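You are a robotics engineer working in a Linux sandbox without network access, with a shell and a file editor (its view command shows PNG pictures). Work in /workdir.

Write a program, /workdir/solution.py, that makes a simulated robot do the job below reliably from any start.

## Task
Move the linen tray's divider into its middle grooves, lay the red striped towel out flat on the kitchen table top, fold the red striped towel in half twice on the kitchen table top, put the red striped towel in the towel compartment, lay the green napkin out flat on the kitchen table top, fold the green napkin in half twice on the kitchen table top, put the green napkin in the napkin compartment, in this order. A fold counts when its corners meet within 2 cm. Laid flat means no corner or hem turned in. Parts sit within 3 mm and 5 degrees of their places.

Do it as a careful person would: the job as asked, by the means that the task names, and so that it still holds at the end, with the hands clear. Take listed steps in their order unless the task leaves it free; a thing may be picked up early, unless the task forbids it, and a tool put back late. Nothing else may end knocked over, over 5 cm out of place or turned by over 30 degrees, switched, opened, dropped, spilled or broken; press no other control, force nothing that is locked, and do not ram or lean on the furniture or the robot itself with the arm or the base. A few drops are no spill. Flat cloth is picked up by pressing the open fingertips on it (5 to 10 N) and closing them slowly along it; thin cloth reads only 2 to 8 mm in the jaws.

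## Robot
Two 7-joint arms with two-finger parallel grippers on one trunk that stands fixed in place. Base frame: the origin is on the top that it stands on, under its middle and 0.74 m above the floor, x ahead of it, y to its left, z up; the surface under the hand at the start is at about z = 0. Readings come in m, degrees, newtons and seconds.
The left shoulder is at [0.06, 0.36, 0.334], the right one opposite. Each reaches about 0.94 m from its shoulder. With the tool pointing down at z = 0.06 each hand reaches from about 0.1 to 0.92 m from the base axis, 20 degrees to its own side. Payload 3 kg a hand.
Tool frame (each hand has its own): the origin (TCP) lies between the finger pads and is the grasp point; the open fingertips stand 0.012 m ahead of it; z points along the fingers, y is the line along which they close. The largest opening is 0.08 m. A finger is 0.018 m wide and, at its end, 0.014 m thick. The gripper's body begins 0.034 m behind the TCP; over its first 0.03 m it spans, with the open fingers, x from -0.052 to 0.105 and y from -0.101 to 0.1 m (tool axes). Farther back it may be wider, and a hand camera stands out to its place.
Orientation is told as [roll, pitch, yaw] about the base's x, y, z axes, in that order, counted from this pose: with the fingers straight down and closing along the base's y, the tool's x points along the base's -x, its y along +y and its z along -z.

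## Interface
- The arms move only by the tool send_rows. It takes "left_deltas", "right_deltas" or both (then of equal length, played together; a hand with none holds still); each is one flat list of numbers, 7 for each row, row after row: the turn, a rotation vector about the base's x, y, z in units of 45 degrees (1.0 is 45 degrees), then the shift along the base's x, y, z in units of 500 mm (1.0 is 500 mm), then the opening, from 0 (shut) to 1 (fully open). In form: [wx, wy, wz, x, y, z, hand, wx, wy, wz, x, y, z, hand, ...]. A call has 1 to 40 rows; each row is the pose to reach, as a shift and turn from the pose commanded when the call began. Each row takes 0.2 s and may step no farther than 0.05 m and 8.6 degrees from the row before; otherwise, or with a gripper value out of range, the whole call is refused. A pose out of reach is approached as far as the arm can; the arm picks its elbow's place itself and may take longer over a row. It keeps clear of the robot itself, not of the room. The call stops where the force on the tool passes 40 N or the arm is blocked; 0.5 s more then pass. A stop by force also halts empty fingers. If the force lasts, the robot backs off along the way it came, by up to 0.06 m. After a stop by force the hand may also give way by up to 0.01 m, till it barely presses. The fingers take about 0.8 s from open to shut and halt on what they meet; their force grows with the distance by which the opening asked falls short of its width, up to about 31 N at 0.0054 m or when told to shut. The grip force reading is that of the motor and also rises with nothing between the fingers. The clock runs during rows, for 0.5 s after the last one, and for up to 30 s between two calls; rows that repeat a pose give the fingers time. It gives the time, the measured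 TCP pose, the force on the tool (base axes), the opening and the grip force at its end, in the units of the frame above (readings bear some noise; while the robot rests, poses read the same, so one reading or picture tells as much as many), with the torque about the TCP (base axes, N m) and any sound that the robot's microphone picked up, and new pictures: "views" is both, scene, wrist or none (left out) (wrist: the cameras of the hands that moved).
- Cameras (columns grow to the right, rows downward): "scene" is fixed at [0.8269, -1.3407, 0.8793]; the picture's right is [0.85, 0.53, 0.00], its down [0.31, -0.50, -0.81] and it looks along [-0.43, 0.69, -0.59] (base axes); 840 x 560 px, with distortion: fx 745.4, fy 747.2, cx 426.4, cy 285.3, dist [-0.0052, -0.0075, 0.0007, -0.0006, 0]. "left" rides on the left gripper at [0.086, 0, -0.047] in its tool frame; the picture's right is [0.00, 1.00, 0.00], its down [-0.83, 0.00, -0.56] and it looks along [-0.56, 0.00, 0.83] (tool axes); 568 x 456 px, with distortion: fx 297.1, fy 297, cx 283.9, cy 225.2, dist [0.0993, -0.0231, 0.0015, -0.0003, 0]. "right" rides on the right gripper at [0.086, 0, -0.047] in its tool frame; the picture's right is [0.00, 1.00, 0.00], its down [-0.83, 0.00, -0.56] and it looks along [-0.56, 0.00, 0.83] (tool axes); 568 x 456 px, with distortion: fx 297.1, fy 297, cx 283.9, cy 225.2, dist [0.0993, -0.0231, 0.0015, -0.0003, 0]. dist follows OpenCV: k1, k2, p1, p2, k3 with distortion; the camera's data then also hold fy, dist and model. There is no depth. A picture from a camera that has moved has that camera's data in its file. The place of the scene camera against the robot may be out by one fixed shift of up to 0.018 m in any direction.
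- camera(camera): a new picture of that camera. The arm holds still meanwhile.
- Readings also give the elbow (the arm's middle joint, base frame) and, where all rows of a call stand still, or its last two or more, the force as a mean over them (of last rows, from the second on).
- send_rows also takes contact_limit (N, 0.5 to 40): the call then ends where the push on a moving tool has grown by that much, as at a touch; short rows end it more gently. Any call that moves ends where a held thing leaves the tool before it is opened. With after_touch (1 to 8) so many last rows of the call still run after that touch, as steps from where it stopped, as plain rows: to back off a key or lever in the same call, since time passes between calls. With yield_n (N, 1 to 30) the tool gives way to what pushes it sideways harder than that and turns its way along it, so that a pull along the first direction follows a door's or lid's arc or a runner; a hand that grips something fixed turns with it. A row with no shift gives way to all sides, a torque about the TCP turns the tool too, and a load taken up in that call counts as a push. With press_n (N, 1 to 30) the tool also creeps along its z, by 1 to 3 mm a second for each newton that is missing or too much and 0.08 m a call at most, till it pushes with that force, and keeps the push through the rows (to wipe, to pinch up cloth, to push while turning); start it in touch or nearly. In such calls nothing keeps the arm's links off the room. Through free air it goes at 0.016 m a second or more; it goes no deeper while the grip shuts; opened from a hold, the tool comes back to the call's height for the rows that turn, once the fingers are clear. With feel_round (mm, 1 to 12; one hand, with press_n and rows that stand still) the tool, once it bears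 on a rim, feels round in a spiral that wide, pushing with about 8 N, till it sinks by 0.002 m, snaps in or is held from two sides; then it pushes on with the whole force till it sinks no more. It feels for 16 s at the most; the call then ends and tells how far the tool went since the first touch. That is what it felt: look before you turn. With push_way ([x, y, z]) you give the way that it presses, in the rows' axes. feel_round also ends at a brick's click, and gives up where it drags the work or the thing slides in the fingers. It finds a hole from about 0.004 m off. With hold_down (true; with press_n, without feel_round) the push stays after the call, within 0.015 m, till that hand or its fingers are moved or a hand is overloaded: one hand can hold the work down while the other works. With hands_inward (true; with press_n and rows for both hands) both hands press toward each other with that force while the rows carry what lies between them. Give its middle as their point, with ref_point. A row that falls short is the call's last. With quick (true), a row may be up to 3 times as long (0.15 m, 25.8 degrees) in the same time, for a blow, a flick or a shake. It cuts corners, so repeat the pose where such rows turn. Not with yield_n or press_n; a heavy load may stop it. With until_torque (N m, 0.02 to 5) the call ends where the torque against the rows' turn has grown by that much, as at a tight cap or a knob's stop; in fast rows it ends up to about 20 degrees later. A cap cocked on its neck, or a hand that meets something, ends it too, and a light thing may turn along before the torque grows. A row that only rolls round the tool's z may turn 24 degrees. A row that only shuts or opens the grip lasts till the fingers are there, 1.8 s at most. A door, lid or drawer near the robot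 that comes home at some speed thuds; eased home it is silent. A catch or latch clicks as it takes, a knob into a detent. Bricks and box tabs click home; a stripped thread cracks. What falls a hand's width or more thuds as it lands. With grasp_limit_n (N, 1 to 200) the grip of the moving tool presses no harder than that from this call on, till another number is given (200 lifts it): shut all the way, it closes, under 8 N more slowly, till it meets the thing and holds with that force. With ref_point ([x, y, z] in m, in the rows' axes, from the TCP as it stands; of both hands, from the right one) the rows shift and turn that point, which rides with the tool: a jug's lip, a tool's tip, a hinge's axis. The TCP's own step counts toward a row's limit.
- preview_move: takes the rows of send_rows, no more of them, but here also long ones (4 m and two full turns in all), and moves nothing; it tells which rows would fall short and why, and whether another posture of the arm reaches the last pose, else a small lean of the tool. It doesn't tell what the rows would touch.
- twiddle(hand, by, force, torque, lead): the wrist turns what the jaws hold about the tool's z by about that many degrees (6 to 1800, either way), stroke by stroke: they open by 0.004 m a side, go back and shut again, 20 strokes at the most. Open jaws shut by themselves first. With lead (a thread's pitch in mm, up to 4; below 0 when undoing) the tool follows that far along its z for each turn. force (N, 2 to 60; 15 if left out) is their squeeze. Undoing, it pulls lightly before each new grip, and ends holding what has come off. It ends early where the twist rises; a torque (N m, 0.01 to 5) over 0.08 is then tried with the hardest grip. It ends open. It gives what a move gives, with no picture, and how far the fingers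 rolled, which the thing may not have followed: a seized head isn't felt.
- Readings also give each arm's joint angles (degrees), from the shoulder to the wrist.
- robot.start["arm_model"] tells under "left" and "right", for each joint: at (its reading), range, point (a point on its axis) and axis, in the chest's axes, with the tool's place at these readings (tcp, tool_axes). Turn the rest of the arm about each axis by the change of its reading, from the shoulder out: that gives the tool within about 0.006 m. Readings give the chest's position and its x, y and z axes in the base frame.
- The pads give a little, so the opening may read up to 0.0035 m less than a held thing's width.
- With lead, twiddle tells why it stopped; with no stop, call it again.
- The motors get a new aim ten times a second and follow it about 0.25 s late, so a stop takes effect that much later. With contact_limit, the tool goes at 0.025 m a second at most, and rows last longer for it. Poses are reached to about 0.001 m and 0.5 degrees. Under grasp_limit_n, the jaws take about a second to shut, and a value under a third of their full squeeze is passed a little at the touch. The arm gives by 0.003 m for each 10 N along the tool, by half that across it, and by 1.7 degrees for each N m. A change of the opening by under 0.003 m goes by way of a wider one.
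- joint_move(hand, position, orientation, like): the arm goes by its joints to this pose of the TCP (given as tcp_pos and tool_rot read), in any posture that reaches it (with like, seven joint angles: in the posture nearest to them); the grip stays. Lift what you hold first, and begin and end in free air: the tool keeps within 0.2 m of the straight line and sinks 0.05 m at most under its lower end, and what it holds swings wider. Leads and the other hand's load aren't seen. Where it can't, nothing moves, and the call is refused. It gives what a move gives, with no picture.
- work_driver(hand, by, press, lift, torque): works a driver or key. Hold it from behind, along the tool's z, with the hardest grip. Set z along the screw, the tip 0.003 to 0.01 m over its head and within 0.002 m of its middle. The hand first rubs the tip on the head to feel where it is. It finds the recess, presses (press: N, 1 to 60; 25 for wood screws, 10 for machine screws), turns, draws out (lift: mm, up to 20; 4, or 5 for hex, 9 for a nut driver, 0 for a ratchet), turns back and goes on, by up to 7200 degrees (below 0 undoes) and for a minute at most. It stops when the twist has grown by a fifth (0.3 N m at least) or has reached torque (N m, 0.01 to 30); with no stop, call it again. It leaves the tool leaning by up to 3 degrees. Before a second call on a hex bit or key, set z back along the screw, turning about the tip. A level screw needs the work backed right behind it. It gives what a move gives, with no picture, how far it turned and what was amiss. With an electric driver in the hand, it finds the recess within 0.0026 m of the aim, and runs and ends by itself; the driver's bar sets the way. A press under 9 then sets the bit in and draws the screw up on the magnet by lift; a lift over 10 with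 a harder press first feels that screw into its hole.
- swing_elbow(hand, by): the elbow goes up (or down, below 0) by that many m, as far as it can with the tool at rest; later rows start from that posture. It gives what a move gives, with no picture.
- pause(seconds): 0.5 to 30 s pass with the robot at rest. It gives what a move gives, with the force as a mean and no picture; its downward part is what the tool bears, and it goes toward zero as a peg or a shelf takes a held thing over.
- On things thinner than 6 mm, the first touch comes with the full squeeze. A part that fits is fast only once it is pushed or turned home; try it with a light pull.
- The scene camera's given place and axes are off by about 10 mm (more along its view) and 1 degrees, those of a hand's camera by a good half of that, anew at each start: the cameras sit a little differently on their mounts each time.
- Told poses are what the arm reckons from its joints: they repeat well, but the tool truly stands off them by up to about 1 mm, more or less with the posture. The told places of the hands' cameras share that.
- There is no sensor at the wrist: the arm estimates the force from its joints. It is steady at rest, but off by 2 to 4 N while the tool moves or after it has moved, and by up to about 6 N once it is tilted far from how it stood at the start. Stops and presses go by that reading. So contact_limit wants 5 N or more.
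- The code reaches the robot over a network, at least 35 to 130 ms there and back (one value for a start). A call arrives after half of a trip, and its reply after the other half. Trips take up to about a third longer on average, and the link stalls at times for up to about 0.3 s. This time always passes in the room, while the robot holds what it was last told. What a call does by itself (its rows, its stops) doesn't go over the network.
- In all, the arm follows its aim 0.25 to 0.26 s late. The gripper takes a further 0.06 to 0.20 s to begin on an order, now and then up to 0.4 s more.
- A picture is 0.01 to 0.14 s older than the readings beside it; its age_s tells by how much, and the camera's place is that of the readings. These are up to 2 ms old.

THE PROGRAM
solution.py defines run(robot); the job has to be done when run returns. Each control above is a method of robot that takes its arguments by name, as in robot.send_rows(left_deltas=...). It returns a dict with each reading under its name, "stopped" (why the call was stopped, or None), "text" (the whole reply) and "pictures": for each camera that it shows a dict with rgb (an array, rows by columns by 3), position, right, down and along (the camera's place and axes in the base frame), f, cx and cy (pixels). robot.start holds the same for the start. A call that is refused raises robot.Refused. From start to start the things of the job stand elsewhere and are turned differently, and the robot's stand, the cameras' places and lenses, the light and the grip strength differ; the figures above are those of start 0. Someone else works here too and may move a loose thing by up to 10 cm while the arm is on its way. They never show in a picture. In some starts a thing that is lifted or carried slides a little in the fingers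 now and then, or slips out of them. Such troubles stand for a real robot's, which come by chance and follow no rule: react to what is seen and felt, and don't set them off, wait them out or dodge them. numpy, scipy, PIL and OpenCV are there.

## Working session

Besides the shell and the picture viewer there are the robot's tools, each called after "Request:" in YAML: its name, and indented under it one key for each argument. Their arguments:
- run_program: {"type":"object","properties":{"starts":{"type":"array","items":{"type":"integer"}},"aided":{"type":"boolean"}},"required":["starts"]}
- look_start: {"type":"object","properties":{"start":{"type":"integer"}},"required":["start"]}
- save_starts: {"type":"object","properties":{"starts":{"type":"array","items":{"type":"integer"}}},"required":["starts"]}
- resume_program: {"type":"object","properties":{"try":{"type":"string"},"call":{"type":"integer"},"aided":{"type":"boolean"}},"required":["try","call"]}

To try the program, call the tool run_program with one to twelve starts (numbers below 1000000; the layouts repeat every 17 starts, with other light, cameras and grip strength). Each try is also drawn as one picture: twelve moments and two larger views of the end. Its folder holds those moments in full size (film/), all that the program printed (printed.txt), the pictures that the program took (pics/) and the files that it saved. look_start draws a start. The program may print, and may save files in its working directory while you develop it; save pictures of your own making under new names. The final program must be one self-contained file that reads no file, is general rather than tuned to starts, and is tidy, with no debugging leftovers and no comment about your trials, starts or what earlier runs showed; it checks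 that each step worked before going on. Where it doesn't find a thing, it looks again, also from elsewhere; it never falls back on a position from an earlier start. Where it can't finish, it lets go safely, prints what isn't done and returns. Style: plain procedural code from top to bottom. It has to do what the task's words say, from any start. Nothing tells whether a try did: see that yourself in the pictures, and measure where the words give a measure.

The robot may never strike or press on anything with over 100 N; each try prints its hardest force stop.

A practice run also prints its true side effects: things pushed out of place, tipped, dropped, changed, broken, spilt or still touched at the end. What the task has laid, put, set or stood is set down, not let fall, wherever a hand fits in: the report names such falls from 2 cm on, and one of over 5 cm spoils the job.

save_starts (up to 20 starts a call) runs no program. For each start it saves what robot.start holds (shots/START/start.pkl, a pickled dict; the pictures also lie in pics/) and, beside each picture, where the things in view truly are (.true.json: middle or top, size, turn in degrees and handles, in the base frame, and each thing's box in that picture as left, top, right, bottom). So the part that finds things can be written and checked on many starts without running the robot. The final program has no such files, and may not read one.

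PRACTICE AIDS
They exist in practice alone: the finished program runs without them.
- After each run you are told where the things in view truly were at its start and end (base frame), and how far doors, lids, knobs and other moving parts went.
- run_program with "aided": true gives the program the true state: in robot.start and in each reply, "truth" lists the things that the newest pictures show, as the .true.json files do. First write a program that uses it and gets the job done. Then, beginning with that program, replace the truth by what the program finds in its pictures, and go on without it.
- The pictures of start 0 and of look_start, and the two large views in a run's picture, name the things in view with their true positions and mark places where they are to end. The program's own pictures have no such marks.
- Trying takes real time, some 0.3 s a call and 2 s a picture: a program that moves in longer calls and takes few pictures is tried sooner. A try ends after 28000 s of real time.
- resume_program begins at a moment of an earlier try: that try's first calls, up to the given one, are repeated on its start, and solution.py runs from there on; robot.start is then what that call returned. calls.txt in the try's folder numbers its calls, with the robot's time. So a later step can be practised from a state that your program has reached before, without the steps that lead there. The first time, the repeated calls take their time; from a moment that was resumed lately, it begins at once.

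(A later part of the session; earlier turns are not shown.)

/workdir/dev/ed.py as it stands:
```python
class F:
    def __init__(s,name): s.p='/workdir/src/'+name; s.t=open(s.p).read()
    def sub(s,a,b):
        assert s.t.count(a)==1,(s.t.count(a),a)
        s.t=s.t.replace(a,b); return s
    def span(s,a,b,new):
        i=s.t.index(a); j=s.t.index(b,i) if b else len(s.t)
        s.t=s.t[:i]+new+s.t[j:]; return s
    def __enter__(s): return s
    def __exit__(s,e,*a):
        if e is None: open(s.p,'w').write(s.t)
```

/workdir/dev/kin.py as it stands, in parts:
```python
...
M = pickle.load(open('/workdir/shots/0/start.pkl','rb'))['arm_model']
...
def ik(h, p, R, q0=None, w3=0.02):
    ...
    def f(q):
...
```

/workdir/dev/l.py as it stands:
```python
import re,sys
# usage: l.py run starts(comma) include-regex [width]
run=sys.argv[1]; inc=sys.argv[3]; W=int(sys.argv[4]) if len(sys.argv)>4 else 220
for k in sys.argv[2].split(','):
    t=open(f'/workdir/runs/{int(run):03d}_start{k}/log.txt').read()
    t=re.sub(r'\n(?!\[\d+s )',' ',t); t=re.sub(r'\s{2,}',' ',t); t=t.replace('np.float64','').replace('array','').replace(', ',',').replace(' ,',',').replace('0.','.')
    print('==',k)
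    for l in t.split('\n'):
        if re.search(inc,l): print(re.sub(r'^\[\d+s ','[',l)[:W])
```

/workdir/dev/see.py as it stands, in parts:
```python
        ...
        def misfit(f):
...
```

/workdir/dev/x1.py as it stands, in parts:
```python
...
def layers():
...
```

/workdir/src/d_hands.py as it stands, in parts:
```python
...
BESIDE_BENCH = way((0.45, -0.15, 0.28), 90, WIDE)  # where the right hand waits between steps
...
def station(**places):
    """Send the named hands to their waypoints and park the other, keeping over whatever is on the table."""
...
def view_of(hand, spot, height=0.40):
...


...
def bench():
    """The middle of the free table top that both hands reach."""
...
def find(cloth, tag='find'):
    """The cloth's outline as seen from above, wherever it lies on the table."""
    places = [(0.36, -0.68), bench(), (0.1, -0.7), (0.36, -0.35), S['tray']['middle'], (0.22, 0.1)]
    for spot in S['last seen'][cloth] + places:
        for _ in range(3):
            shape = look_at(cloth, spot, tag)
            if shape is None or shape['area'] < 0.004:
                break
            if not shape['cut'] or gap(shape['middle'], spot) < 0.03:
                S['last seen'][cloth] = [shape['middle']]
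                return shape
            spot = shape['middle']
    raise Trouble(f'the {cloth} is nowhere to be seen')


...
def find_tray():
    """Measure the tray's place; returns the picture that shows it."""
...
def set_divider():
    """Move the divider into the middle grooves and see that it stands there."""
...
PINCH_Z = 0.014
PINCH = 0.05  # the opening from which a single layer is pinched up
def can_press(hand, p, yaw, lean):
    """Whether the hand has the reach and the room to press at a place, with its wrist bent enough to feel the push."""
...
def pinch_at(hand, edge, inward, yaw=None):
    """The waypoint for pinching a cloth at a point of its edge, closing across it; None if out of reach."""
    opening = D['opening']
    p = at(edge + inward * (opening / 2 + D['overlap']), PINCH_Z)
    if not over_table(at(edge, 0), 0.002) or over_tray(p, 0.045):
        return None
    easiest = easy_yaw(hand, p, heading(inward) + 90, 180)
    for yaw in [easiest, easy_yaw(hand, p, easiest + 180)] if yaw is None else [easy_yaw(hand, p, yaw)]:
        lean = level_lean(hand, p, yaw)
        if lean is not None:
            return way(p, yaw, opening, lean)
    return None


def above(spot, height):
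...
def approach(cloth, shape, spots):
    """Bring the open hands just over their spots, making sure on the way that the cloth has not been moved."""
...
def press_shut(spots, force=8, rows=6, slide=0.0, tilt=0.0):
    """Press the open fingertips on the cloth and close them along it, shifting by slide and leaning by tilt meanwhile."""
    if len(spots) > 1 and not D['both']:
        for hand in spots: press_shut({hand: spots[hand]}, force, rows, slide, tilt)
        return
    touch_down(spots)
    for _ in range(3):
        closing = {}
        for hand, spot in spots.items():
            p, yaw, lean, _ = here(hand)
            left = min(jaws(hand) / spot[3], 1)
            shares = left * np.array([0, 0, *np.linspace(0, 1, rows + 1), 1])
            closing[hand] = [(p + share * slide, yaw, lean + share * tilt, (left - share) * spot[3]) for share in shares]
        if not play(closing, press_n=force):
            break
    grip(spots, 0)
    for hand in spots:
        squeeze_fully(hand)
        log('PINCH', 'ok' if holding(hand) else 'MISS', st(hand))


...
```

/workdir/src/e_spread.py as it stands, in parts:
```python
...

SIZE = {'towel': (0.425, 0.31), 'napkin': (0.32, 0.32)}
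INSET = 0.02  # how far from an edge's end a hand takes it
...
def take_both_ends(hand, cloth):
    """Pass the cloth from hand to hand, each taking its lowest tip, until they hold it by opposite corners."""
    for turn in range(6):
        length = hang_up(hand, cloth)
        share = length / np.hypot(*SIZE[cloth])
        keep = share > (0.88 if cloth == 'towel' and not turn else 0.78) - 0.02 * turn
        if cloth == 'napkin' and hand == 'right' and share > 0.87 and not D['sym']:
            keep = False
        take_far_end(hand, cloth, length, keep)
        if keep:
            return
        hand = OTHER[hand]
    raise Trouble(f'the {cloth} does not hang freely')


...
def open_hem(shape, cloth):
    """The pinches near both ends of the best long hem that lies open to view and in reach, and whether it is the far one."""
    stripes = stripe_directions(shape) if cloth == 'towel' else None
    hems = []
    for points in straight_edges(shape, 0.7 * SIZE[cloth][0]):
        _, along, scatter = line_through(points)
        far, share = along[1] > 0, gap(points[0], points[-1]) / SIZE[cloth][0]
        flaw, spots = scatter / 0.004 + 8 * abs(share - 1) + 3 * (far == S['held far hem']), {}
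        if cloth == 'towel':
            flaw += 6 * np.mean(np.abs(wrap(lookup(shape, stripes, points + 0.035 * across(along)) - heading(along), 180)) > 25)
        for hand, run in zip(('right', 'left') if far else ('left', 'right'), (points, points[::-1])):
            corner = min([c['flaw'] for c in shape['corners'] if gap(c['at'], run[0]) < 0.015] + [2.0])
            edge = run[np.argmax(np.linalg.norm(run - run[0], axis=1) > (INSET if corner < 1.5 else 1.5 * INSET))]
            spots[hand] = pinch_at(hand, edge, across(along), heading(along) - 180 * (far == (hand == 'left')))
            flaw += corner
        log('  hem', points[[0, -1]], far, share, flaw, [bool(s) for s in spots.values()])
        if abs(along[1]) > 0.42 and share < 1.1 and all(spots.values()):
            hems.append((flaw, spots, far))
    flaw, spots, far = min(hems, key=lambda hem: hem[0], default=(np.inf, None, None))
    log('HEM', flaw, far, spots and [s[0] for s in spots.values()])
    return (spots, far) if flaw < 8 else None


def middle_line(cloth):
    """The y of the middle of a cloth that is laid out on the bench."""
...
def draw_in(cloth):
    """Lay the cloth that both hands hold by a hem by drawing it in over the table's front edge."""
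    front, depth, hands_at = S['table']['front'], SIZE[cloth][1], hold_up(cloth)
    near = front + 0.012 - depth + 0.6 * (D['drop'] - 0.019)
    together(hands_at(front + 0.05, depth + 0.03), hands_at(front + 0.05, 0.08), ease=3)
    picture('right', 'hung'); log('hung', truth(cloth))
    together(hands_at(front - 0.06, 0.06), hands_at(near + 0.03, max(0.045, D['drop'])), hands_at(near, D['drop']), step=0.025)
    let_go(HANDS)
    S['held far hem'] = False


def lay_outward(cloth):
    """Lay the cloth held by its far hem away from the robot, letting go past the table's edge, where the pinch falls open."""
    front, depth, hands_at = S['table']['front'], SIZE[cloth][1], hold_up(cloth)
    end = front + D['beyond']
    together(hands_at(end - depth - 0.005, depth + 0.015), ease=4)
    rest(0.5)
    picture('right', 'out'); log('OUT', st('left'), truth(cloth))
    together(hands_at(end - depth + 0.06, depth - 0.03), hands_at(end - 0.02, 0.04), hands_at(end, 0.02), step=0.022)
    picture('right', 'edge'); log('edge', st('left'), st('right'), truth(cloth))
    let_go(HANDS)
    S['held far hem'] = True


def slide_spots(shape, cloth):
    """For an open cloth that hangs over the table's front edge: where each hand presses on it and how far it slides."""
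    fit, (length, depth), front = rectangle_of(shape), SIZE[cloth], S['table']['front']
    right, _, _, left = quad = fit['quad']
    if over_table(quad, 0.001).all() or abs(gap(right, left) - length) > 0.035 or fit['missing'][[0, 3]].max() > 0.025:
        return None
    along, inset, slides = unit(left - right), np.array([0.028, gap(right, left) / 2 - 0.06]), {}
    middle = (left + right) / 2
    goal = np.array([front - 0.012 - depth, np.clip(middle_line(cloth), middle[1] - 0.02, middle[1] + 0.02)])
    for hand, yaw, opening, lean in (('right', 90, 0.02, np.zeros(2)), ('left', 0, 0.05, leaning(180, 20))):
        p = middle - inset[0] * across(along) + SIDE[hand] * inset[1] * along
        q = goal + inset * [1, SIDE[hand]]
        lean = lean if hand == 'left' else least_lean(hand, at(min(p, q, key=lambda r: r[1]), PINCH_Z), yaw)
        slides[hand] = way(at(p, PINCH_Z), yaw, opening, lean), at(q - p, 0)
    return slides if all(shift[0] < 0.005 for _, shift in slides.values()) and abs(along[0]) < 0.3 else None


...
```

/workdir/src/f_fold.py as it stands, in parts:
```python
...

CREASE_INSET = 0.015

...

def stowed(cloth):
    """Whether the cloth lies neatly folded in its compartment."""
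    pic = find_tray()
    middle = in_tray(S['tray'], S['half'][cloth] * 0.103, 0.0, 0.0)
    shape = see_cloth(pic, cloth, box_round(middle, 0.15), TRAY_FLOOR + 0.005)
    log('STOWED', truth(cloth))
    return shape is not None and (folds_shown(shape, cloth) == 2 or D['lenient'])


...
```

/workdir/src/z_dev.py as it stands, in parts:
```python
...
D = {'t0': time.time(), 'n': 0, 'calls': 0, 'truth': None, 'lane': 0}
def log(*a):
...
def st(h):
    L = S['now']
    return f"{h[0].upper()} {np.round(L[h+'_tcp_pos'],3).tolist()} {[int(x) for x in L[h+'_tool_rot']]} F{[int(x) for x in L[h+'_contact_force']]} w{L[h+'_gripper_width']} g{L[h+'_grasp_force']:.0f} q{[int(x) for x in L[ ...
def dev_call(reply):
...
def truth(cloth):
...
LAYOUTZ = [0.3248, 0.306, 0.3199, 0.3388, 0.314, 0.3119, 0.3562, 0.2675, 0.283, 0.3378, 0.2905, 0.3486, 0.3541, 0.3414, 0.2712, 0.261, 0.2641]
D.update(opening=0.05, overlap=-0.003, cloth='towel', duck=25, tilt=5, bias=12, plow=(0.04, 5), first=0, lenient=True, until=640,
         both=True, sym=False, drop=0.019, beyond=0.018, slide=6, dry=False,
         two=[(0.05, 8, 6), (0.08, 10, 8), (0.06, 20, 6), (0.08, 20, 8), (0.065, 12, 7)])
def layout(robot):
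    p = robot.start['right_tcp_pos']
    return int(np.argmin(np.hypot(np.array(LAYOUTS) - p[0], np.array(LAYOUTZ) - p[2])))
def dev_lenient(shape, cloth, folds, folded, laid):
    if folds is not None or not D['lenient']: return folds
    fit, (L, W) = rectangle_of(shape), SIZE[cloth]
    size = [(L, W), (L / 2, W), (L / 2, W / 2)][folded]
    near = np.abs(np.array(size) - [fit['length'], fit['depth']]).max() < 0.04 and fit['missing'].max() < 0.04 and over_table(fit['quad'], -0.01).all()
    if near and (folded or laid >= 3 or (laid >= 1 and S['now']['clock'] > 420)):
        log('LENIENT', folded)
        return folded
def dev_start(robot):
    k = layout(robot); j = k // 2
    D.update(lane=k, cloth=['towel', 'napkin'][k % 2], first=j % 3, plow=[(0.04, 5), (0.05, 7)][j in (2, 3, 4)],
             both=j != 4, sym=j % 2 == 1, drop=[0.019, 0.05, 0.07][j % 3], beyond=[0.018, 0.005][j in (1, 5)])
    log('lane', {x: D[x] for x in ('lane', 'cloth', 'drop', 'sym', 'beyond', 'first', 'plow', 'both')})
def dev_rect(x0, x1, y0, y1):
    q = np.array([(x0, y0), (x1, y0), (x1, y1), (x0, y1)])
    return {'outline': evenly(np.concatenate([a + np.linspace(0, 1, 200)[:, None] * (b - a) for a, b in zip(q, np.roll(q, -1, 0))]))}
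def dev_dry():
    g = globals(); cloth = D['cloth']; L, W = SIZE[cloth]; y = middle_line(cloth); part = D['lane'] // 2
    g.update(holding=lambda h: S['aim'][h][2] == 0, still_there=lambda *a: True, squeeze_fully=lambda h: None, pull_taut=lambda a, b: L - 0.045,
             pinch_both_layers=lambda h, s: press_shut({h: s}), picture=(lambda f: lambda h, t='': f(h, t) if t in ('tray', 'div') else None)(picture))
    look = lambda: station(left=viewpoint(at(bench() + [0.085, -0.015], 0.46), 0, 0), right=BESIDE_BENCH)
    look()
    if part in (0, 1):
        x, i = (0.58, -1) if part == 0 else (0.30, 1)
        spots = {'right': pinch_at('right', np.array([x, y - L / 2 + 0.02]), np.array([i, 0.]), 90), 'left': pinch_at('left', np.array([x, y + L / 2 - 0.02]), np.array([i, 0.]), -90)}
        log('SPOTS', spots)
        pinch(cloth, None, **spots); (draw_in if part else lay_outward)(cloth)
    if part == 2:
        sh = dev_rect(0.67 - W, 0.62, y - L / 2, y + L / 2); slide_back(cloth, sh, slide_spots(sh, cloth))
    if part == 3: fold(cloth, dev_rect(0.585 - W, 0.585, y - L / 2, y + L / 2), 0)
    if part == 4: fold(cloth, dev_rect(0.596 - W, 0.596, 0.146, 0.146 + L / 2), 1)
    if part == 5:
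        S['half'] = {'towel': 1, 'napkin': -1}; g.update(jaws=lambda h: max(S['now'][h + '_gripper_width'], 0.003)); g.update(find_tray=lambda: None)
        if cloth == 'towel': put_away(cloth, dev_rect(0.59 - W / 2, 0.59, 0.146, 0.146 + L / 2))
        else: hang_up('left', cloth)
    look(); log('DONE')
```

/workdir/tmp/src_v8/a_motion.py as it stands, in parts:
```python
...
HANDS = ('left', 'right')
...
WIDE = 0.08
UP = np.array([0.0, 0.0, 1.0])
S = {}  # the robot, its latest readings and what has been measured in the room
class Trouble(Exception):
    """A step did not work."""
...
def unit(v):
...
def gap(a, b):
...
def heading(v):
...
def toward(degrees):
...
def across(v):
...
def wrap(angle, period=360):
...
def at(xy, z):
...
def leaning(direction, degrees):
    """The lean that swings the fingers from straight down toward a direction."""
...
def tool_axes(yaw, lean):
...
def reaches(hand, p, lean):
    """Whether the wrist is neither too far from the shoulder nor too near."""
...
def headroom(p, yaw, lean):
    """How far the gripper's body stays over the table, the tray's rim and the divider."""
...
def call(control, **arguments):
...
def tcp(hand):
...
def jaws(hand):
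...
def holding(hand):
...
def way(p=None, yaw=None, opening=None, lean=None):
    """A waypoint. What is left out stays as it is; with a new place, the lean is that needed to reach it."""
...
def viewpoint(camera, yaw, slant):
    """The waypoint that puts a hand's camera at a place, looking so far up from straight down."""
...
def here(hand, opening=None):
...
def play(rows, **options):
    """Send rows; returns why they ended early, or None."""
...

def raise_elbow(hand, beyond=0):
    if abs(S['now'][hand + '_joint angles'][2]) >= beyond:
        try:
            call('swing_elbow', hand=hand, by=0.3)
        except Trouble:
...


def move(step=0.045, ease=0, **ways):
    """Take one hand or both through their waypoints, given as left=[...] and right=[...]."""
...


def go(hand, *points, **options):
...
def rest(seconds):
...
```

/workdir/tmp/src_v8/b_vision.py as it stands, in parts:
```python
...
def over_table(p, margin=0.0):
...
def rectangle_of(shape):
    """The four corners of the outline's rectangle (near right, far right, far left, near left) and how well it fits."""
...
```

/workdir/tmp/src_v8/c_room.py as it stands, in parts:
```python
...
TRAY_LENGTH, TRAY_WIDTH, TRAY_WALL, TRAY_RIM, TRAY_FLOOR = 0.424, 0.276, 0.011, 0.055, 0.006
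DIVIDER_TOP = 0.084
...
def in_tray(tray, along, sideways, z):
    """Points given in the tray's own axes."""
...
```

```bash
cd /workdir; cp -r src tmp/src_v9; cd dev; cat > p1.py <<'E'
from ed import F
with F('a_motion.py') as f:
    f.span('def raise_elbow', 'def move(', '''def raise_elbow(hand, beyond):
    """Bring an elbow that has swung sideways by so many degrees back up, and a shoulder that has turned over back round."""
    q = S['now'][hand + '_joint angles']
    try:
        if abs(q[2]) > 90 and S['aim'][hand][2] > 0 and tcp(hand)[2] > 0.2:
            call('joint_move', hand=hand, position=tcp(hand).tolist(), orientation=list(S['now'][hand + '_tool_rot']),
                 like=[float(angle) for angle in (wrap(q[0] + q[2]), -q[1], 0, q[3], 0, q[5], q[6])])
            log('UNFLIP', q, st(hand))
        elif abs(q[2]) >= beyond:
            call('swing_elbow', hand=hand, by=0.3)
            log('elbow', q, st(hand))
    except Trouble as trouble:
        log('ELBOW refused', trouble, q)


''')
with F('e_spread.py') as f:
    f.sub("SIZE = {'towel': (0.425, 0.31), 'napkin': (0.32, 0.32)}", "SIZE = {'towel': (0.43, 0.315), 'napkin': (0.322, 0.322)}")
    f.sub("if abs(along[1]) > 0.42 and share < 1.1 and all(spots.values()):",
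          "if abs(along[1]) > 0.42 and share < 1.1 and all(spots.values()) and gap(*[s[0] for s in spots.values()]) > 0.16 + 0.13 * abs(along[0]):")
    f.sub("near = front + 0.012 - depth + 0.6 * (D['drop'] - 0.019)", "near = front + 0.02 - depth")
    f.sub("hands_at(near + 0.03, max(0.045, D['drop'])), hands_at(near, D['drop'])", "hands_at(near + 0.03, 0.045), hands_at(near, 0.025)")
    f.sub("end = front + D['beyond']", "end = front + 0.008")
    f.sub("""        if cloth == 'napkin' and hand == 'right' and share > 0.87 and not D['sym']:
            keep = False
""", "")
    f.sub("or fit['missing'][[0, 3]].max() > 0.025:", "or fit['missing'][[0, 3]].max() > 0.025 or fit['stray'] > 0.03:")
with F('d_hands.py') as f:
    f.sub("""    opening = D['opening']
    p = at(edge + inward * (opening / 2 + D['overlap']), PINCH_Z)""", """    p = at(edge + inward * (PINCH / 2 - 0.003), PINCH_Z)""")
    f.sub("return way(p, yaw, opening, lean)", "return way(p, yaw, PINCH, lean)")
    f.sub("""    if len(spots) > 1 and not D['both']:
        for hand in spots: press_shut({hand: spots[hand]}, force, rows, slide, tilt)
        return
""", "")
with F('f_fold.py') as f:
    f.span('CREASE_INSET = 0.015', 'def stowed(', '''CREASE_INSET = 0.015  # how far from a crease's end a hand takes it
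TILT = 8  # hands that work abreast lean toward each other, so that their wrists keep apart
BOTH_LAYERS = 0.0032  # the least that the jaws read on four thicknesses of cloth


def folds_shown(shape, cloth):
    """0 for a cloth that lies flat and square to the table, 1 or 2 for one neatly folded so often, else None."""
    fit, (length, depth) = rectangle_of(shape), SIZE[cloth]
    log('RECT', fit['quad'], fit['missing'], fit['stray'], fit['length'], fit['depth'], shape['area'], truth(cloth))
    if shape['cut'] or fit['missing'].max() > 0.012 or fit['stray'] > 0.012 or not over_table(fit['quad'], -0.004).all():
        return None
    sizes = [(length, depth), (length / 2, depth), (length / 2, depth / 2)]
    misfits = np.array(sizes) - [fit['length'], fit['depth']]
    return next((folds for folds, misfit in enumerate(misfits) if misfit.min() > -0.012 and misfit.max() < 0.009 + 0.003 * folds), None)


def abreast(middle, direction, span, z, extra=(0, 0)):
    """Waypoints for both hands on either side of a middle, leaning toward each other and together by extra."""
    ways = {}
    for hand, yaw in (('right', direction), ('left', direction - 180)):
        ways[hand] = way(at(middle - span / 2 * toward(yaw), z), yaw, None, leaning(yaw, TILT) + extra)
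    return ways


def spots_abreast(right, left, opening, extra=(0, 0)):
    """The pinches at both ends of a line, closing across it; None if they are out of reach."""
    ways = abreast((right + left) / 2, wrap(heading(left - right)), gap(right, left) - 2 * CREASE_INSET, PINCH_Z, extra)
    ways = {hand: (*w[:3], opening) for hand, w in ways.items()}
    return ways if all(can_press(hand, *w[:3]) and over_table(w[0], 0.008) for hand, w in ways.items()) else None


def crease_spots(shape, folds):
    """The pinches at both ends of the next crease: the first one runs along x, the second along y."""
    quad = np.roll(rectangle_of(shape)['quad'], 1 - folds, 0)
    right, left = (quad[0] + quad[1]) / 2, (quad[2] + quad[3]) / 2
    along = unit(left - right)
    shift = -D['bias'][folds] * across(along)
    return spots_abreast(right + shift + folds * D['inset'] * along, left + shift, D['two'][0] if folds else PINCH)


def get_both_layers(spot):
    """Repeat the right hand's pinch at the open edge of a folded cloth, farther in and harder, until it holds both layers."""
    for attempt in range(3):
        picture('right', 'two'); log('TWO', jaws('right'), jaws('left'), truth(D['cloth'])[0])
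        if jaws('right') > BOTH_LAYERS:
            return
        p, yaw, lean, _ = here('right')
        play({'right': [(at(p, 0.0135), yaw, lean, share * spot[3]) for share in (0.25, 0.5, 0.75, 1, 1)]})
        go('right', above(spot, 0.012), step=0.015)
        spot = way(spot[0] + at(0.004 * toward(yaw), 0), yaw, min(spot[3] + 0.012, WIDE), lean)
        go('right', above(spot, 0.012))
        press_shut({'right': spot}, 14)
    if jaws('right') < BOTH_LAYERS:
        raise Trouble('the fingers do not get both layers')


def held_crease():
    """The middle, the direction and the length of the crease between the hands."""
    right, left = tcp('right')[:2], tcp('left')[:2]
    return (right + left) / 2, wrap(heading(left - right)), gap(right, left)


def check_hold(cloth):
    if not all(holding(hand) for hand in HANDS):
        raise Trouble(f'the {cloth} is not in both hands')


def leave_crease():
    """Open both hands a little and take them away, the left one first."""
    play({hand: [here(hand, D['open'])] * 2 for hand in HANDS})
    move(step=0.015, **{hand: [way(tcp(hand) + 0.035 * UP, lean=S['aim'][hand][1])] for hand in HANDS})
    part_hands()


def part_hands():
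    go('left', way(tcp('left') + [0.01, 0.08, 0.1], lean=S['aim']['left'][1]))


def fold(cloth, shape, folds):
    """Lift the cloth by both ends of its middle line, so that its halves fall together, and draw it down on the table again.

    The first fold is drawn leftward, grazing the table at first; the second in over the table's front edge.
    """
    spots = crease_spots(shape, folds)
    approach(cloth, shape, spots)
    press_shut(spots, *(D['two'][1:] if folds else ()))
    if folds:
        get_both_layers(spots['right'])
    check_hold(cloth)
    middle, direction, span = held_crease()
    half, front, rim = SIZE[cloth][folds] / 2, S['table']['front'], S['tray']['middle'][1] + TRAY_WIDTH / 2
    if folds:
        y = rim + 0.11 + span / 2
        lifted = [((max(middle[0], front - 0.15), y), half + 0.03), ((front + 0.04, y), half + 0.03)]
        laid = [((front + 0.04, y), half - 0.055), ((front - 0.05, y), 0.07), ((front - 0.12, y), 0.04), ((front - 0.02 - half, y), D['low'] + 0.004)]
    else:
        x, end = front - 0.015 - CREASE_INSET - span / 2, rim + 0.32
        lifted = [((x, middle[1] - 0.05), half - 0.02), ((x, middle[1] - 0.1), half + 0.03), ((x, rim + 0.025), half + 0.025)]
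        laid = [((x, rim + 0.04), half + 0.004), ((x, rim + 0.11), half - 0.012), ((x, rim + 0.15), half - 0.035), ((x, end - 0.035), 0.04), ((x, end), D['low'])]
    S['last seen'][cloth] = [bench()]
    together(abreast(middle, direction, span, 0.05), *[abreast(p, 90 * folds, span, z) for p, z in lifted], step=0.025, ease=3)
    rest(0.5)
    picture('left', 'hung'); log('FOLD hung', st('left'), st('right'), truth(cloth)[0])
    check_hold(cloth)
    together(*[abreast(p, 90 * folds, span, z) for p, z in laid], step=0.02)
    picture('left', 'laid'); log('FOLD laid', st('left'), st('right'), truth(cloth)[0])
    leave_crease()


def carry_spots(shape):
    """The pinches at both ends of the second crease, the near fingers beside the cloth and a little lower."""
    quad = rectangle_of(shape)['quad']
    inward = -across(unit(quad[3] - quad[0]))
    opening, tilt = D['plow']
    return spots_abreast(*(quad[[0, 3]] + (opening / 2 - 0.006) * inward), opening, leaning(heading(inward), tilt))


def put_away(cloth, shape):
    """Take the folded cloth by its crease and draw it into its compartment over that one's far side."""
    if 'half' not in S: set_divider()
    find_tray()
    station(left=view_of('left', bench(), 0.3))
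    spots, tray, far = carry_spots(shape), S['tray'], S['half'][cloth] > 0
    approach(cloth, shape, spots)
    inward = -across(unit(spots['left'][0] - spots['right'][0]))
    press_shut(spots, 8, 5, at(inward * (spots['left'][3] / 2 - 0.002), 0), leaning(heading(inward), 6))
    picture('left', 'plow'); log('PLOW', jaws('left'), jaws('right'), truth(cloth)[0])
    if min(jaws(hand) for hand in HANDS) < 0.0028:
        raise Trouble('a pinch missed')
    middle, direction, span = held_crease()
    length = SIZE[cloth][1] / 2
    side, top, low = (TRAY_LENGTH / 2, TRAY_RIM, 0.054) if far else (0.0, DIVIDER_TOP, 0.032)
    sideways = 0.0 if far else TRAY_WIDTH / 2 - TRAY_WALL - 0.02 - CREASE_INSET - span / 2
    path = [(0.02, length + 0.11), (0.02, length + top - 0.035), (-0.06, length + top - 0.055), (-0.125, top + 0.015), (-0.17, low)]
    path = [abreast(in_tray(tray, side + along, sideways, 0.0)[:2], heading(tray['along']) + 90, span, z,
                    leaning(180, 0 if far else 6 + 6 * (along < 0))) for along, z in path]
    S['last seen'][cloth] = [tray['middle']]
    together(abreast(middle + 0.01 * inward, direction, span, 0.05), abreast(middle + 0.06 * inward, 90, span, length + 0.11), path[0], step=0.028, ease=3)
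    rest(0.5)
    picture('left', 'carry'); log('CARRY', st('left'), st('right'), truth(cloth)[0])
    check_hold(cloth)
    together(*path[1:], step=0.018)
    picture('left', 'put'); log('PUT', st('left'), st('right'), truth(cloth)[0])
    play({hand: [here(hand, 0.018)] * 2 for hand in HANDS})
    together({hand: way(tcp(hand) + 0.03 * UP, lean=S['aim'][hand][1]) for hand in HANDS}, path[2], step=0.025)
    part_hands()


''')
with F('z_dev.py') as f:
    f.span("D.update(opening=0.05", "def layout", """D.update(cloth='towel', plow=(0.04, 5), lenient=True, until=520, slide=6, dry=False, bias=(0.002, 0.0015), inset=0.008, two=(0.05, 8, 6), open=0.02, low=0.02)
""")
    f.sub("S['now']['clock'] > 420", "S['now']['clock'] > 300")
    f.span("    D.update(lane=k", "def dev_rect", """    D.update(lane=k, cloth=['towel', 'napkin'][k % 2], two=[(0.05, 8, 6), (0.06, 10, 7), (0.05, 16, 6)][j % 3], open=[0.02, 0.05][j in (1, 4)],
             low=[0.02, 0.032][j in (2, 5)], plow=[(0.04, 5), (0.05, 7)][j in (3, 4)])
    log('lane', {x: D[x] for x in ('lane', 'cloth', 'two', 'open', 'low', 'plow')})
""")
    f.span("def dev_dry", None, '''def dev_dry():
    g = globals(); cloth = D['cloth']; L, W = SIZE[cloth]; y = middle_line(cloth); part = D['lane'] // 2
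    g.update(holding=lambda h: S['aim'][h][2] == 0, still_there=lambda *a: True, squeeze_fully=lambda h: None, get_both_layers=lambda s: None,
             picture=(lambda f: lambda h, t='': f(h, t) if t in ('tray', 'div') else None)(picture))
    look = lambda: station(left=viewpoint(at(bench() + [0.085, -0.015], 0.46), 0, 0), right=BESIDE_BENCH)
    look()
    if part == 0: fold(cloth, dev_rect(0.603 - W, 0.603, y - L / 2, y + L / 2), 0)
    if part == 1: fold(cloth, dev_rect(0.593 - W, 0.593, 0.361 - L / 2, 0.361), 1)
    if part == 2:
        S['half'] = {'towel': 1, 'napkin': -1}; g.update(jaws=lambda h: max(S['now'][h + '_gripper_width'], 0.003)); g.update(find_tray=lambda: None)
        put_away(cloth, dev_rect(0.585 - W / 2, 0.585, 0.135, 0.135 + L / 2))
    look(); log('DONE')
''')
E
python p1.py; cat > k3.py <<'E'
# offline check of fold / put_away waypoints: reach, headroom, arm gap
import o,kin,numpy as np,sys
from o import *
G=o.__dict__
def show(ws):
    out=[];qs={}
    for h,w in ws.items():
        yaw=w[1] if w[1] is not None else S['aim'][h][0]
        q,e=kin.ik(h,w[0],tool_axes(yaw,w[2])); qs[h]=q
        out.append(f"{h[0]}{np.round(w[0]*1000).astype(int).tolist()} {'' if reaches(h,w[0],w[2]) else 'REACH '}{'' if e<2 else 'ERR '}hr{headroom(w[0],yaw,w[2])*1000:.0f} q4 {q[3]:.0f} q7 {q[6]:.0f}")
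        S['now'][h+'_tcp_pos']=w[0]; S['aim'][h]=(yaw,w[2],0)
    a=kin.gap(qs['left'],qs['right']); print('  ',*out,f"gap {a[0]*1000:.0f}{a[1][0]}{a[2][0]}")
nop=lambda *a,**k:None
G.update(approach=lambda c,s,sp:show(sp),press_shut=nop,get_both_layers=nop,check_hold=nop,rest=nop,picture=nop,leave_crease=nop,st=nop,find_tray=nop,station=nop,play=nop,part_hands=nop,jaws=lambda h:0.004,
  together=lambda *ps,**k:[show(p) for p in ps])
S.update({'now':{},'aim':{},'last seen':{},'half':{'towel':1,'napkin':-1}})
for cloth in SIZE:
    L,W=SIZE[cloth]; y=middle_line(cloth); print(cloth,'f1')
    fold(cloth,dev_rect(0.603-W,0.603,y-L/2,y+L/2),0); print('f2')
    fold(cloth,dev_rect(0.593-W,0.593,0.361-L/2,0.361),1); print('put')
    put_away(cloth,dev_rect(0.585-W/2,0.585,0.135,0.135+L/2))
E
python k3.py
```

```text
towel f1
   r[303, 294, 14] hr33 q4 90 q7 77 l[588, 294, 14] hr33 q4 123 q7 -174 gap 71bc
   r[303, 294, 50] hr69 q4 92 q7 77 l[588, 294, 50] hr69 q4 124 q7 -174 gap 71bc
   r[293, 244, 195] hr214 q4 107 q7 76 l[578, 244, 195] hr214 q4 124 q7 -169 gap 63fl
   r[293, 194, 245] hr264 q4 116 q7 75 l[578, 194, 245] hr264 q4 119 q7 -164 gap 50fl
   r[293, 66, 240] hr197 q4 140 q7 71 l[578, 66, 240] hr226 q4 108 q7 -154 gap 84fl
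   r[293, 81, 219] hr176 q4 138 q7 72 l[578, 81, 219] hr205 q4 111 q7 -155 gap 85fl
   r[293, 151, 203] hr222 q4 126 q7 75 l[578, 151, 203] hr222 q4 118 q7 -161 gap 75fl
   r[293, 191, 180] hr199 q4 119 q7 76 l[578, 191, 180] hr199 q4 122 q7 -165 gap 76fl
   r[293, 326, 40] hr59 q4 83 q7 78 l[578, 326, 40] hr59 q4 126 q7 -177 gap 51bc
   r[293, 361, 20] hr39 q4 69 q7 78 l[578, 361, 20] hr39 q4 126 q7 -180 gap 34bw
f2
   r[437, 169, 14] hr33 q4 107 q7 -41 l[437, 346, 14] hr33 q4 157 q7 -98 gap 84cc
   r[437, 169, 50] hr69 q4 108 q7 -41 l[437, 346, 50] hr69 q4 158 q7 -111 gap 71wl
   r[458, 151, 188] hr152 q4 110 q7 -43 l[458, 328, 188] hr207 q4 155 q7 -97 gap 84cc
   r[648, 151, 188] hr207 q4 68 q7 -52 l[648, 328, 188] hr207 q4 118 q7 -96 gap 84cc
   r[648, 151, 103] hr122 q4 68 q7 -53 l[648, 328, 103] hr122 q4 119 q7 -97 gap 84cc
   r[558, 151, 70] hr34 q4 91 q7 -50 l[558, 328, 70] hr89 q4 137 q7 -100 gap 84cc
   r[488, 151, 40] hr4 q4 103 q7 -46 l[488, 328, 40] hr59 q4 149 q7 -102 gap 84cc
   r[430, 151, 24] hr-41 q4 112 q7 -42 l[430, 328, 24] hr43 q4 158 q7 -97 gap 84cc
putTraceback (most recent call last):
  File "/workdir/dev/k3.py", line 21, in <module>
    put_away(cloth,dev_rect(0.585-W/2,0.585,0.135,0.135+L/2))
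    ~~~~~~~~^^^^^^^^^^^^^^^^^^^^^^^^^^^^^^^^^^^^^^^^^^^^^^^^^
  File "/workdir/src/f_fold.py", line 128, in put_away
    approach(cloth, shape, spots)
    ~~~~~~~~^^^^^^^^^^^^^^^^^^^^^
  File "/workdir/dev/k3.py", line 14, in <lambda>
    G.update(approach=lambda c,s,sp:show(sp),press_shut=nop,get_both_layers=nop,check_hold=nop,rest=nop,picture=nop,leave_crease=nop,st=nop,find_tray=nop,station=nop,play=nop,part_hands=nop,jaws=lambda h:0.004,
                                    ~~~~^^^^
  File "/workdir/dev/k3.py", line 7, in show
    for h,w in ws.items():
               ^^^^^^^^
AttributeError: 'NoneType' object has no attribute 'items'
```

```bash
cd /workdir/dev; cat > p1.py <<'E'
from ed import F
with F('f_fold.py') as f:
    f.span("        y = rim + 0.11 + span / 2", "    else:", """        y, out = rim + 0.135 + span / 2, front + 0.038
        lifted = [((max(middle[0], front - 0.15), y - 0.01), half + 0.03), ((out, y - 0.015), half + 0.03)]
        laid = [((out, y - 0.015), half - 0.055), ((front - 0.05, y), 0.07), ((front - 0.12, y), 0.04), ((front - 0.02 - half, y), D['low'] + 0.004)]
""")
    f.sub("rim + 0.32\n", "rim + 0.328\n")
    f.sub("""    return spots_abreast(*(quad[[0, 3]] + (opening / 2 - 0.006) * inward), opening, leaning(heading(inward), tilt))""",
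          """    right, left = quad[[0, 3]] + (opening / 2 - 0.006) * inward
    return spots_abreast(right + D['inset'] * unit(left - right), left, opening, leaning(heading(inward), tilt))""")
E
python p1.py; sed -i 's/0.361-L\/2,0.361/0.369-L\/2,0.369/; s/0.135,0.135+L\/2/0.153,0.153+L\/2/' k3.py; sed -i 's/0.361 - L \/ 2, 0.361/0.369 - L \/ 2, 0.369/; s/0.135, 0.135 + L/0.153, 0.153 + L/' ../src/z_dev.py; python k3.py | tail -n +10
```

```text
   r[293, 334, 40] hr59 q4 81 q7 78 l[578, 334, 40] hr59 q4 126 q7 -178 gap 49bc
   r[293, 369, 20] hr39 q4 66 q7 78 l[578, 369, 20] hr39 q4 126 q7 -181 gap 31bw
f2
   r[437, 177, 14] hr33 q4 105 q7 -40 l[437, 354, 14] hr33 q4 156 q7 -100 gap 84cc
   r[437, 177, 50] hr69 q4 107 q7 -40 l[437, 354, 50] hr69 q4 158 q7 -112 gap 70wl
   r[458, 166, 188] hr207 q4 107 q7 -42 l[458, 343, 188] hr207 q4 155 q7 -100 gap 84cc
   r[646, 161, 188] hr207 q4 65 q7 -52 l[646, 338, 188] hr207 q4 119 q7 -97 gap 84cc
   r[646, 161, 103] hr122 q4 66 q7 -52 l[646, 338, 103] hr122 q4 119 q7 -98 gap 84cc
   r[558, 176, 70] hr89 q4 86 q7 -48 l[558, 353, 70] hr89 q4 137 q7 -103 gap 84cc
   r[488, 176, 40] hr59 q4 98 q7 -44 l[488, 353, 40] hr59 q4 149 q7 -106 gap 80wl
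   r[430, 176, 24] hr43 q4 107 q7 -40 l[430, 353, 24] hr43 q4 158 q7 -102 gap 84cc
putTraceback (most recent call last):
  File "/workdir/dev/k3.py", line 21, in <module>
    put_away(cloth,dev_rect(0.585-W/2,0.585,0.153,0.153+L/2))
    ~~~~~~~~^^^^^^^^^^^^^^^^^^^^^^^^^^^^^^^^^^^^^^^^^^^^^^^^^
  File "/workdir/src/f_fold.py", line 129, in put_away
    approach(cloth, shape, spots)
    ~~~~~~~~^^^^^^^^^^^^^^^^^^^^^
  File "/workdir/dev/k3.py", line 14, in <lambda>
    G.update(approach=lambda c,s,sp:show(sp),press_shut=nop,get_both_layers=nop,check_hold=nop,rest=nop,picture=nop,leave_crease=nop,st=nop,find_tray=nop,station=nop,play=nop,part_hands=nop,jaws=lambda h:0.004,
                                    ~~~~^^^^
  File "/workdir/dev/k3.py", line 7, in show
    for h,w in ws.items():
               ^^^^^^^^
AttributeError: 'NoneType' object has no attribute 'items'
```

```bash
cd /workdir/dev; python l.py 14 7 'PLOW|CARRY|PUT|STOWED|PINCH' 420 | grep -A5 -B2 PLOW | sed 's/q\[[^]]*\]//g' | cut -c1-300; python - <<'E'
import kin,numpy as np
print(kin.M['left']['range'])
E
python o.py raw 3 560 ../runs/014_start7/s035_left_find.pkl ../runs/014_start7/s04[0-5]_*.pkl
```

```text
[313.1 c168] PINCH ok R [.562,.157,.016] [12,-4,98] F[2,0,6] w.0038 g41 
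[315.4 c169] PINCH ok L [.54,.284,.017] [-13,-4,-80] F[-1,-2,5] w.0032 g41 
[315.4 c170] PLOW .0032 .0038 [[.443,.115,.014],[.43,.128,.001],[.426,.127,.002],[.423,.144,.002]]
[323.1 c173] CARRY L [.331,.004,.267] [0,-4,-89] F[0,0,0] w.0032 g40  R [.33,-.126,.266] [12,-5,89] F[0,0,0] w.0036 g41  [[.301,-.142,.131],[.341,-.121,.107],[.325,-.121,.107],[.324,-.112,.112]]
[327.5 c175] PUT L [.189,.003,.033] [0,-5,-90] F[1,0,4] w.0032 g41  R [.189,-.126,.033] [11,-4,89] F[0,0,2] w.0036 g41  [[.266,-.136,.007],[.317,-.127,.007],[.315,-.131,.007],[.3,-.119,.011]]
[337.7 c181] STOWED [[[.266,-.136,.007],[.319,-.125,.009],[.315,-.13,.008],[.301,-.119,.011]],.25]
[359.4 c192] PINCH ok R [.291,-.76,.017] [0,0,61] F[0,-2,6] w.0032 g41 
[397.7 c209] PINCH ok L [.482,.362,.014] [0,0,173] F[-1,-2,8] w.0021 g41 
[[-164.0, 164.0], [-99.0, 99.0], [-164.0, 164.0], [6.0, 174.0], [-164.0, 164.0], [-33.0, 179.0], [-209.0, 119.0]]
```

View /workdir/tmp/m.jpg

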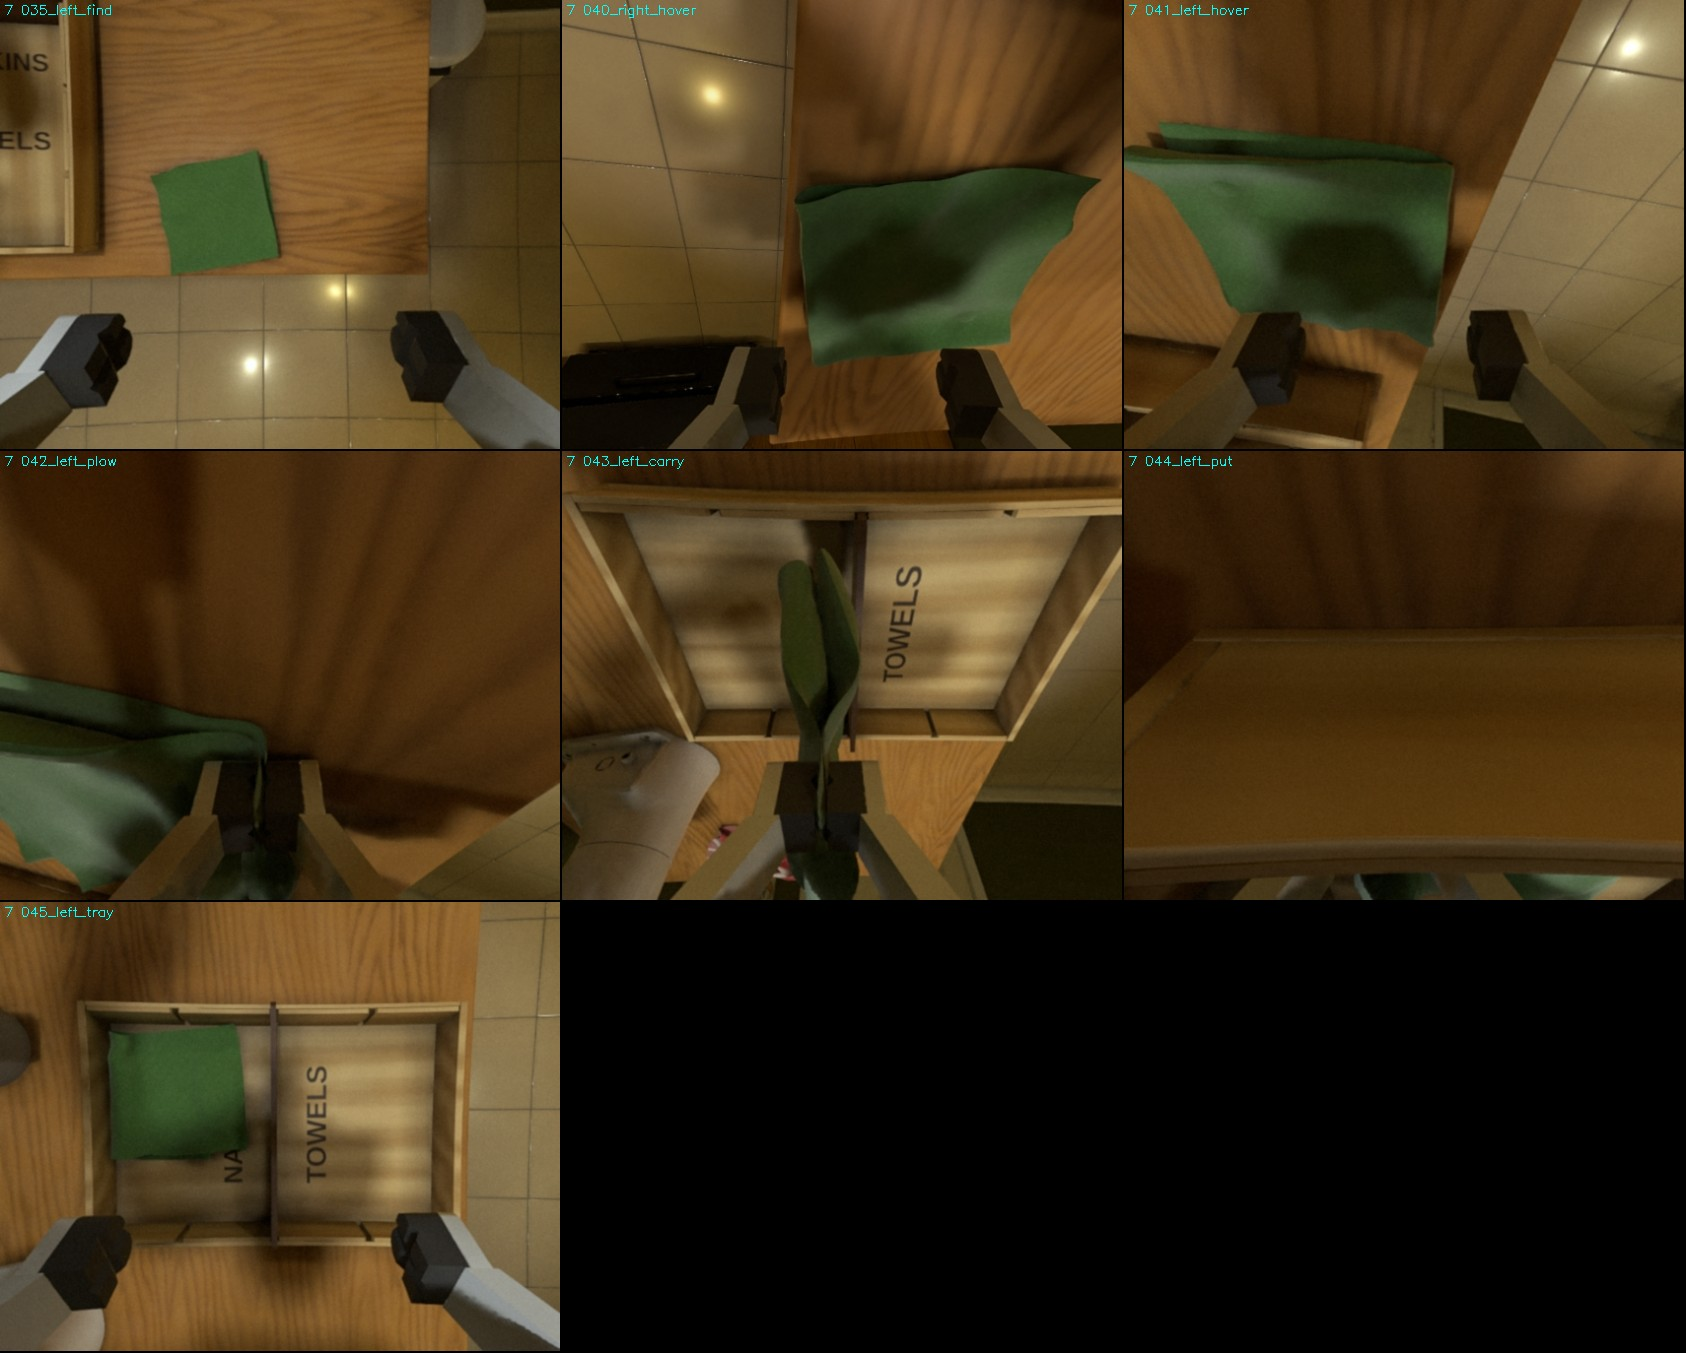

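```bash
cd /workdir/dev; cat > p1.py <<'E'
from ed import F
with F('f_fold.py') as f:
    f.span("def carry_spots", "def put_away", '''def carry_spots(shape):
    """The pinches at both ends of the second crease, with the near fingers beside the cloth."""
    quad = rectangle_of(shape)['quad']
    along = unit(quad[3] - quad[0])
    opening = D['plow'][0]
    right, left = quad[[0, 3]] - (opening / 2 - 0.008) * across(along)
    spots = spots_abreast(right + D['inset'] * along, left, opening)
    if spots and D['plow'][1]: spots['right'] = way(spots['right'][0], spots['right'][1], opening, spots['right'][2] + leaning(0, D['plow'][1]))
    return spots


''')
    f.sub("leaning(heading(inward), 6))", "leaning(heading(inward), D['plow'][2]))")
    f.sub("def spots_abreast(right, left, opening, extra=(0, 0)):", "def spots_abreast(right, left, opening):")
    f.sub("- 2 * CREASE_INSET, PINCH_Z, extra)", "- 2 * CREASE_INSET, PINCH_Z)")
with F('z_dev.py') as f:
    f.sub("plow=(0.04, 5), lenient", "plow=(0.04, 0, 0), lenient")
    f.sub("plow=[(0.04, 5), (0.05, 7)][j in (3, 4)])", "plow=[(0.04, 0, 0), (0.04, 0, -12), (0.04, 7, 0), (0.03, 0, -6), (0.04, 0, 0), (0.04, 0, -12)][(j + 3 * (k % 2)) % 6])")
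E
python p1.py; python k3.py | tail -n +20
```

```text
   r[430, 176, 24] hr43 q4 107 q7 -40 l[430, 353, 24] hr43 q4 158 q7 -102 gap 84cc
put
   r[440, 176, 14] hr33 q4 105 q7 -41 l[440, 353, 14] hr33 q4 156 q7 -100 gap 84cc
   r[450, 176, 50] hr69 q4 105 q7 -41 l[450, 353, 50] hr69 q4 156 q7 -111 gap 72wl
   r[500, 176, 268] hr287 q4 95 q7 -43 l[500, 353, 268] hr287 q4 144 q7 -97 gap 84cc
   r[585, -185, 268] hr246 q4 124 q7 -80 l[585, -9, 268] hr246 q4 106 q7 -61 gap 84cc
   r[585, -185, 178] hr156 q4 128 q7 -82 l[585, -9, 178] hr156 q4 110 q7 -62 gap 84cc
   r[505, -185, 158] hr107 q4 143 q7 -82 l[505, -9, 158] hr107 q4 125 q7 -59 gap 84cc
   r[440, -185, 70] hr20 q4 153 q7 -86 l[440, -9, 70] hr20 q4 134 q7 -56 gap 84cc
   r[395, -185, 54] hr4 q4 160 q7 -82 l[395, -9, 54] hr4 q4 140 q7 -52 gap 84cc
   l[395, -9, 84] hr34 q4 141 q7 -54 r[395, -185, 84] hr34 q4 160 q7 -90 gap 84cc
   r[505, -185, 158] hr107 q4 143 q7 -82 l[505, -9, 158] hr107 q4 125 q7 -59 gap 84cc
napkin f1
   r[296, 324, 14] hr33 q4 82 q7 78 l[588, 324, 14] hr33 q4 123 q7 -177 gap 54bc
   r[296, 324, 50] hr69 q4 84 q7 77 l[588, 324, 50] hr69 q4 125 q7 -177 gap 54bc
   r[286, 274, 141] hr160 q4 101 q7 77 l[578, 274, 141] hr160 q4 126 q7 -172 gap 55sw
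   r[286, 224, 191] hr210 q4 112 q7 77 l[578, 224, 191] hr210 q4 123 q7 -167 gap 72fl
   r[286, 66, 186] hr143 q4 143 q7 74 l[578, 66, 186] hr172 q4 110 q7 -154 gap 101fl
   r[286, 81, 165] hr122 q4 140 q7 75 l[578, 81, 165] hr151 q4 113 q7 -155 gap 104fl
   r[286, 151, 149] hr168 q4 128 q7 77 l[578, 151, 149] hr168 q4 119 q7 -161 gap 98fl
   r[286, 191, 126] hr145 q4 120 q7 77 l[578, 191, 126] hr145 q4 122 q7 -165 gap 101fl
   r[286, 334, 40] hr59 q4 81 q7 78 l[578, 334, 40] hr59 q4 126 q7 -178 gap 42bc
   r[286, 369, 20] hr39 q4 67 q7 78 l[578, 369, 20] hr39 q4 126 q7 -181 gap 25bw
f2
   r[434, 231, 14] hr33 q4 94 q7 -37 l[434, 354, 14] hr33 q4 157 q7 -99 gap 30cc
   r[434, 231, 50] hr69 q4 96 q7 -37 l[434, 354, 50] hr69 q4 158 q7 -113 gap 21wl
   r[458, 166, 191] hr210 q4 107 q7 -42 l[458, 289, 191] hr210 q4 155 q7 -92 gap 30cc
   r[646, 161, 191] hr210 q4 65 q7 -52 l[646, 284, 191] hr210 q4 118 q7 -92 gap 30cc
   r[646, 161, 106] hr125 q4 66 q7 -52 l[646, 284, 106] hr125 q4 119 q7 -93 gap 30cc
   r[558, 176, 70] hr89 q4 86 q7 -48 l[558, 299, 70] hr89 q4 137 q7 -97 gap 30cc
   r[488, 176, 40] hr59 q4 98 q7 -44 l[488, 299, 40] hr59 q4 149 q7 -98 gap 30cc
   r[427, 176, 24] hr43 q4 107 q7 -40 l[427, 299, 24] hr43 q4 159 q7 -91 gap 30cc
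put
   r[436, 176, 14] hr33 q4 105 q7 -40 l[436, 299, 14] hr33 q4 156 q7 -90 gap 30cc
   r[446, 176, 50] hr69 q4 106 q7 -41 l[446, 299, 50] hr69 q4 156 q7 -103 gap 30cc
   r[496, 176, 271] hr290 q4 95 q7 -43 l[496, 299, 271] hr290 q4 144 q7 -90 gap 30cc
   r[373, -128, 271] hr206 q4 152 q7 -63 l[373, -5, 271] hr218 q4 138 q7 -51 gap 30cc
   r[373, -128, 210] hr145 q4 156 q7 -66 l[373, -5, 210] hr157 q4 141 q7 -54 gap 30cc
   r[293, -128, 190] REACH hr111 q4 165 q7 -62 l[293, -5, 190] hr118 q4 148 q7 -54 gap 30cc
   r[228, -128, 99] REACH hr20 q4 173 q7 -73 l[228, -5, 99] hr27 q4 154 q7 -61 gap 30cc
   r[183, -128, 32] REACH hr-18 q4 166 q7 -108 l[183, -5, 32] hr-11 q4 158 q7 -33 gap 30cc
   l[183, -5, 62] hr19 q4 155 q7 -65 r[183, -128, 62] REACH hr12 q4 172 q7 -91 gap 19ww
   r[293, -128, 190] REACH hr111 q4 165 q7 -62 l[293, -5, 190] hr118 q4 148 q7 -54 gap 30cc
```

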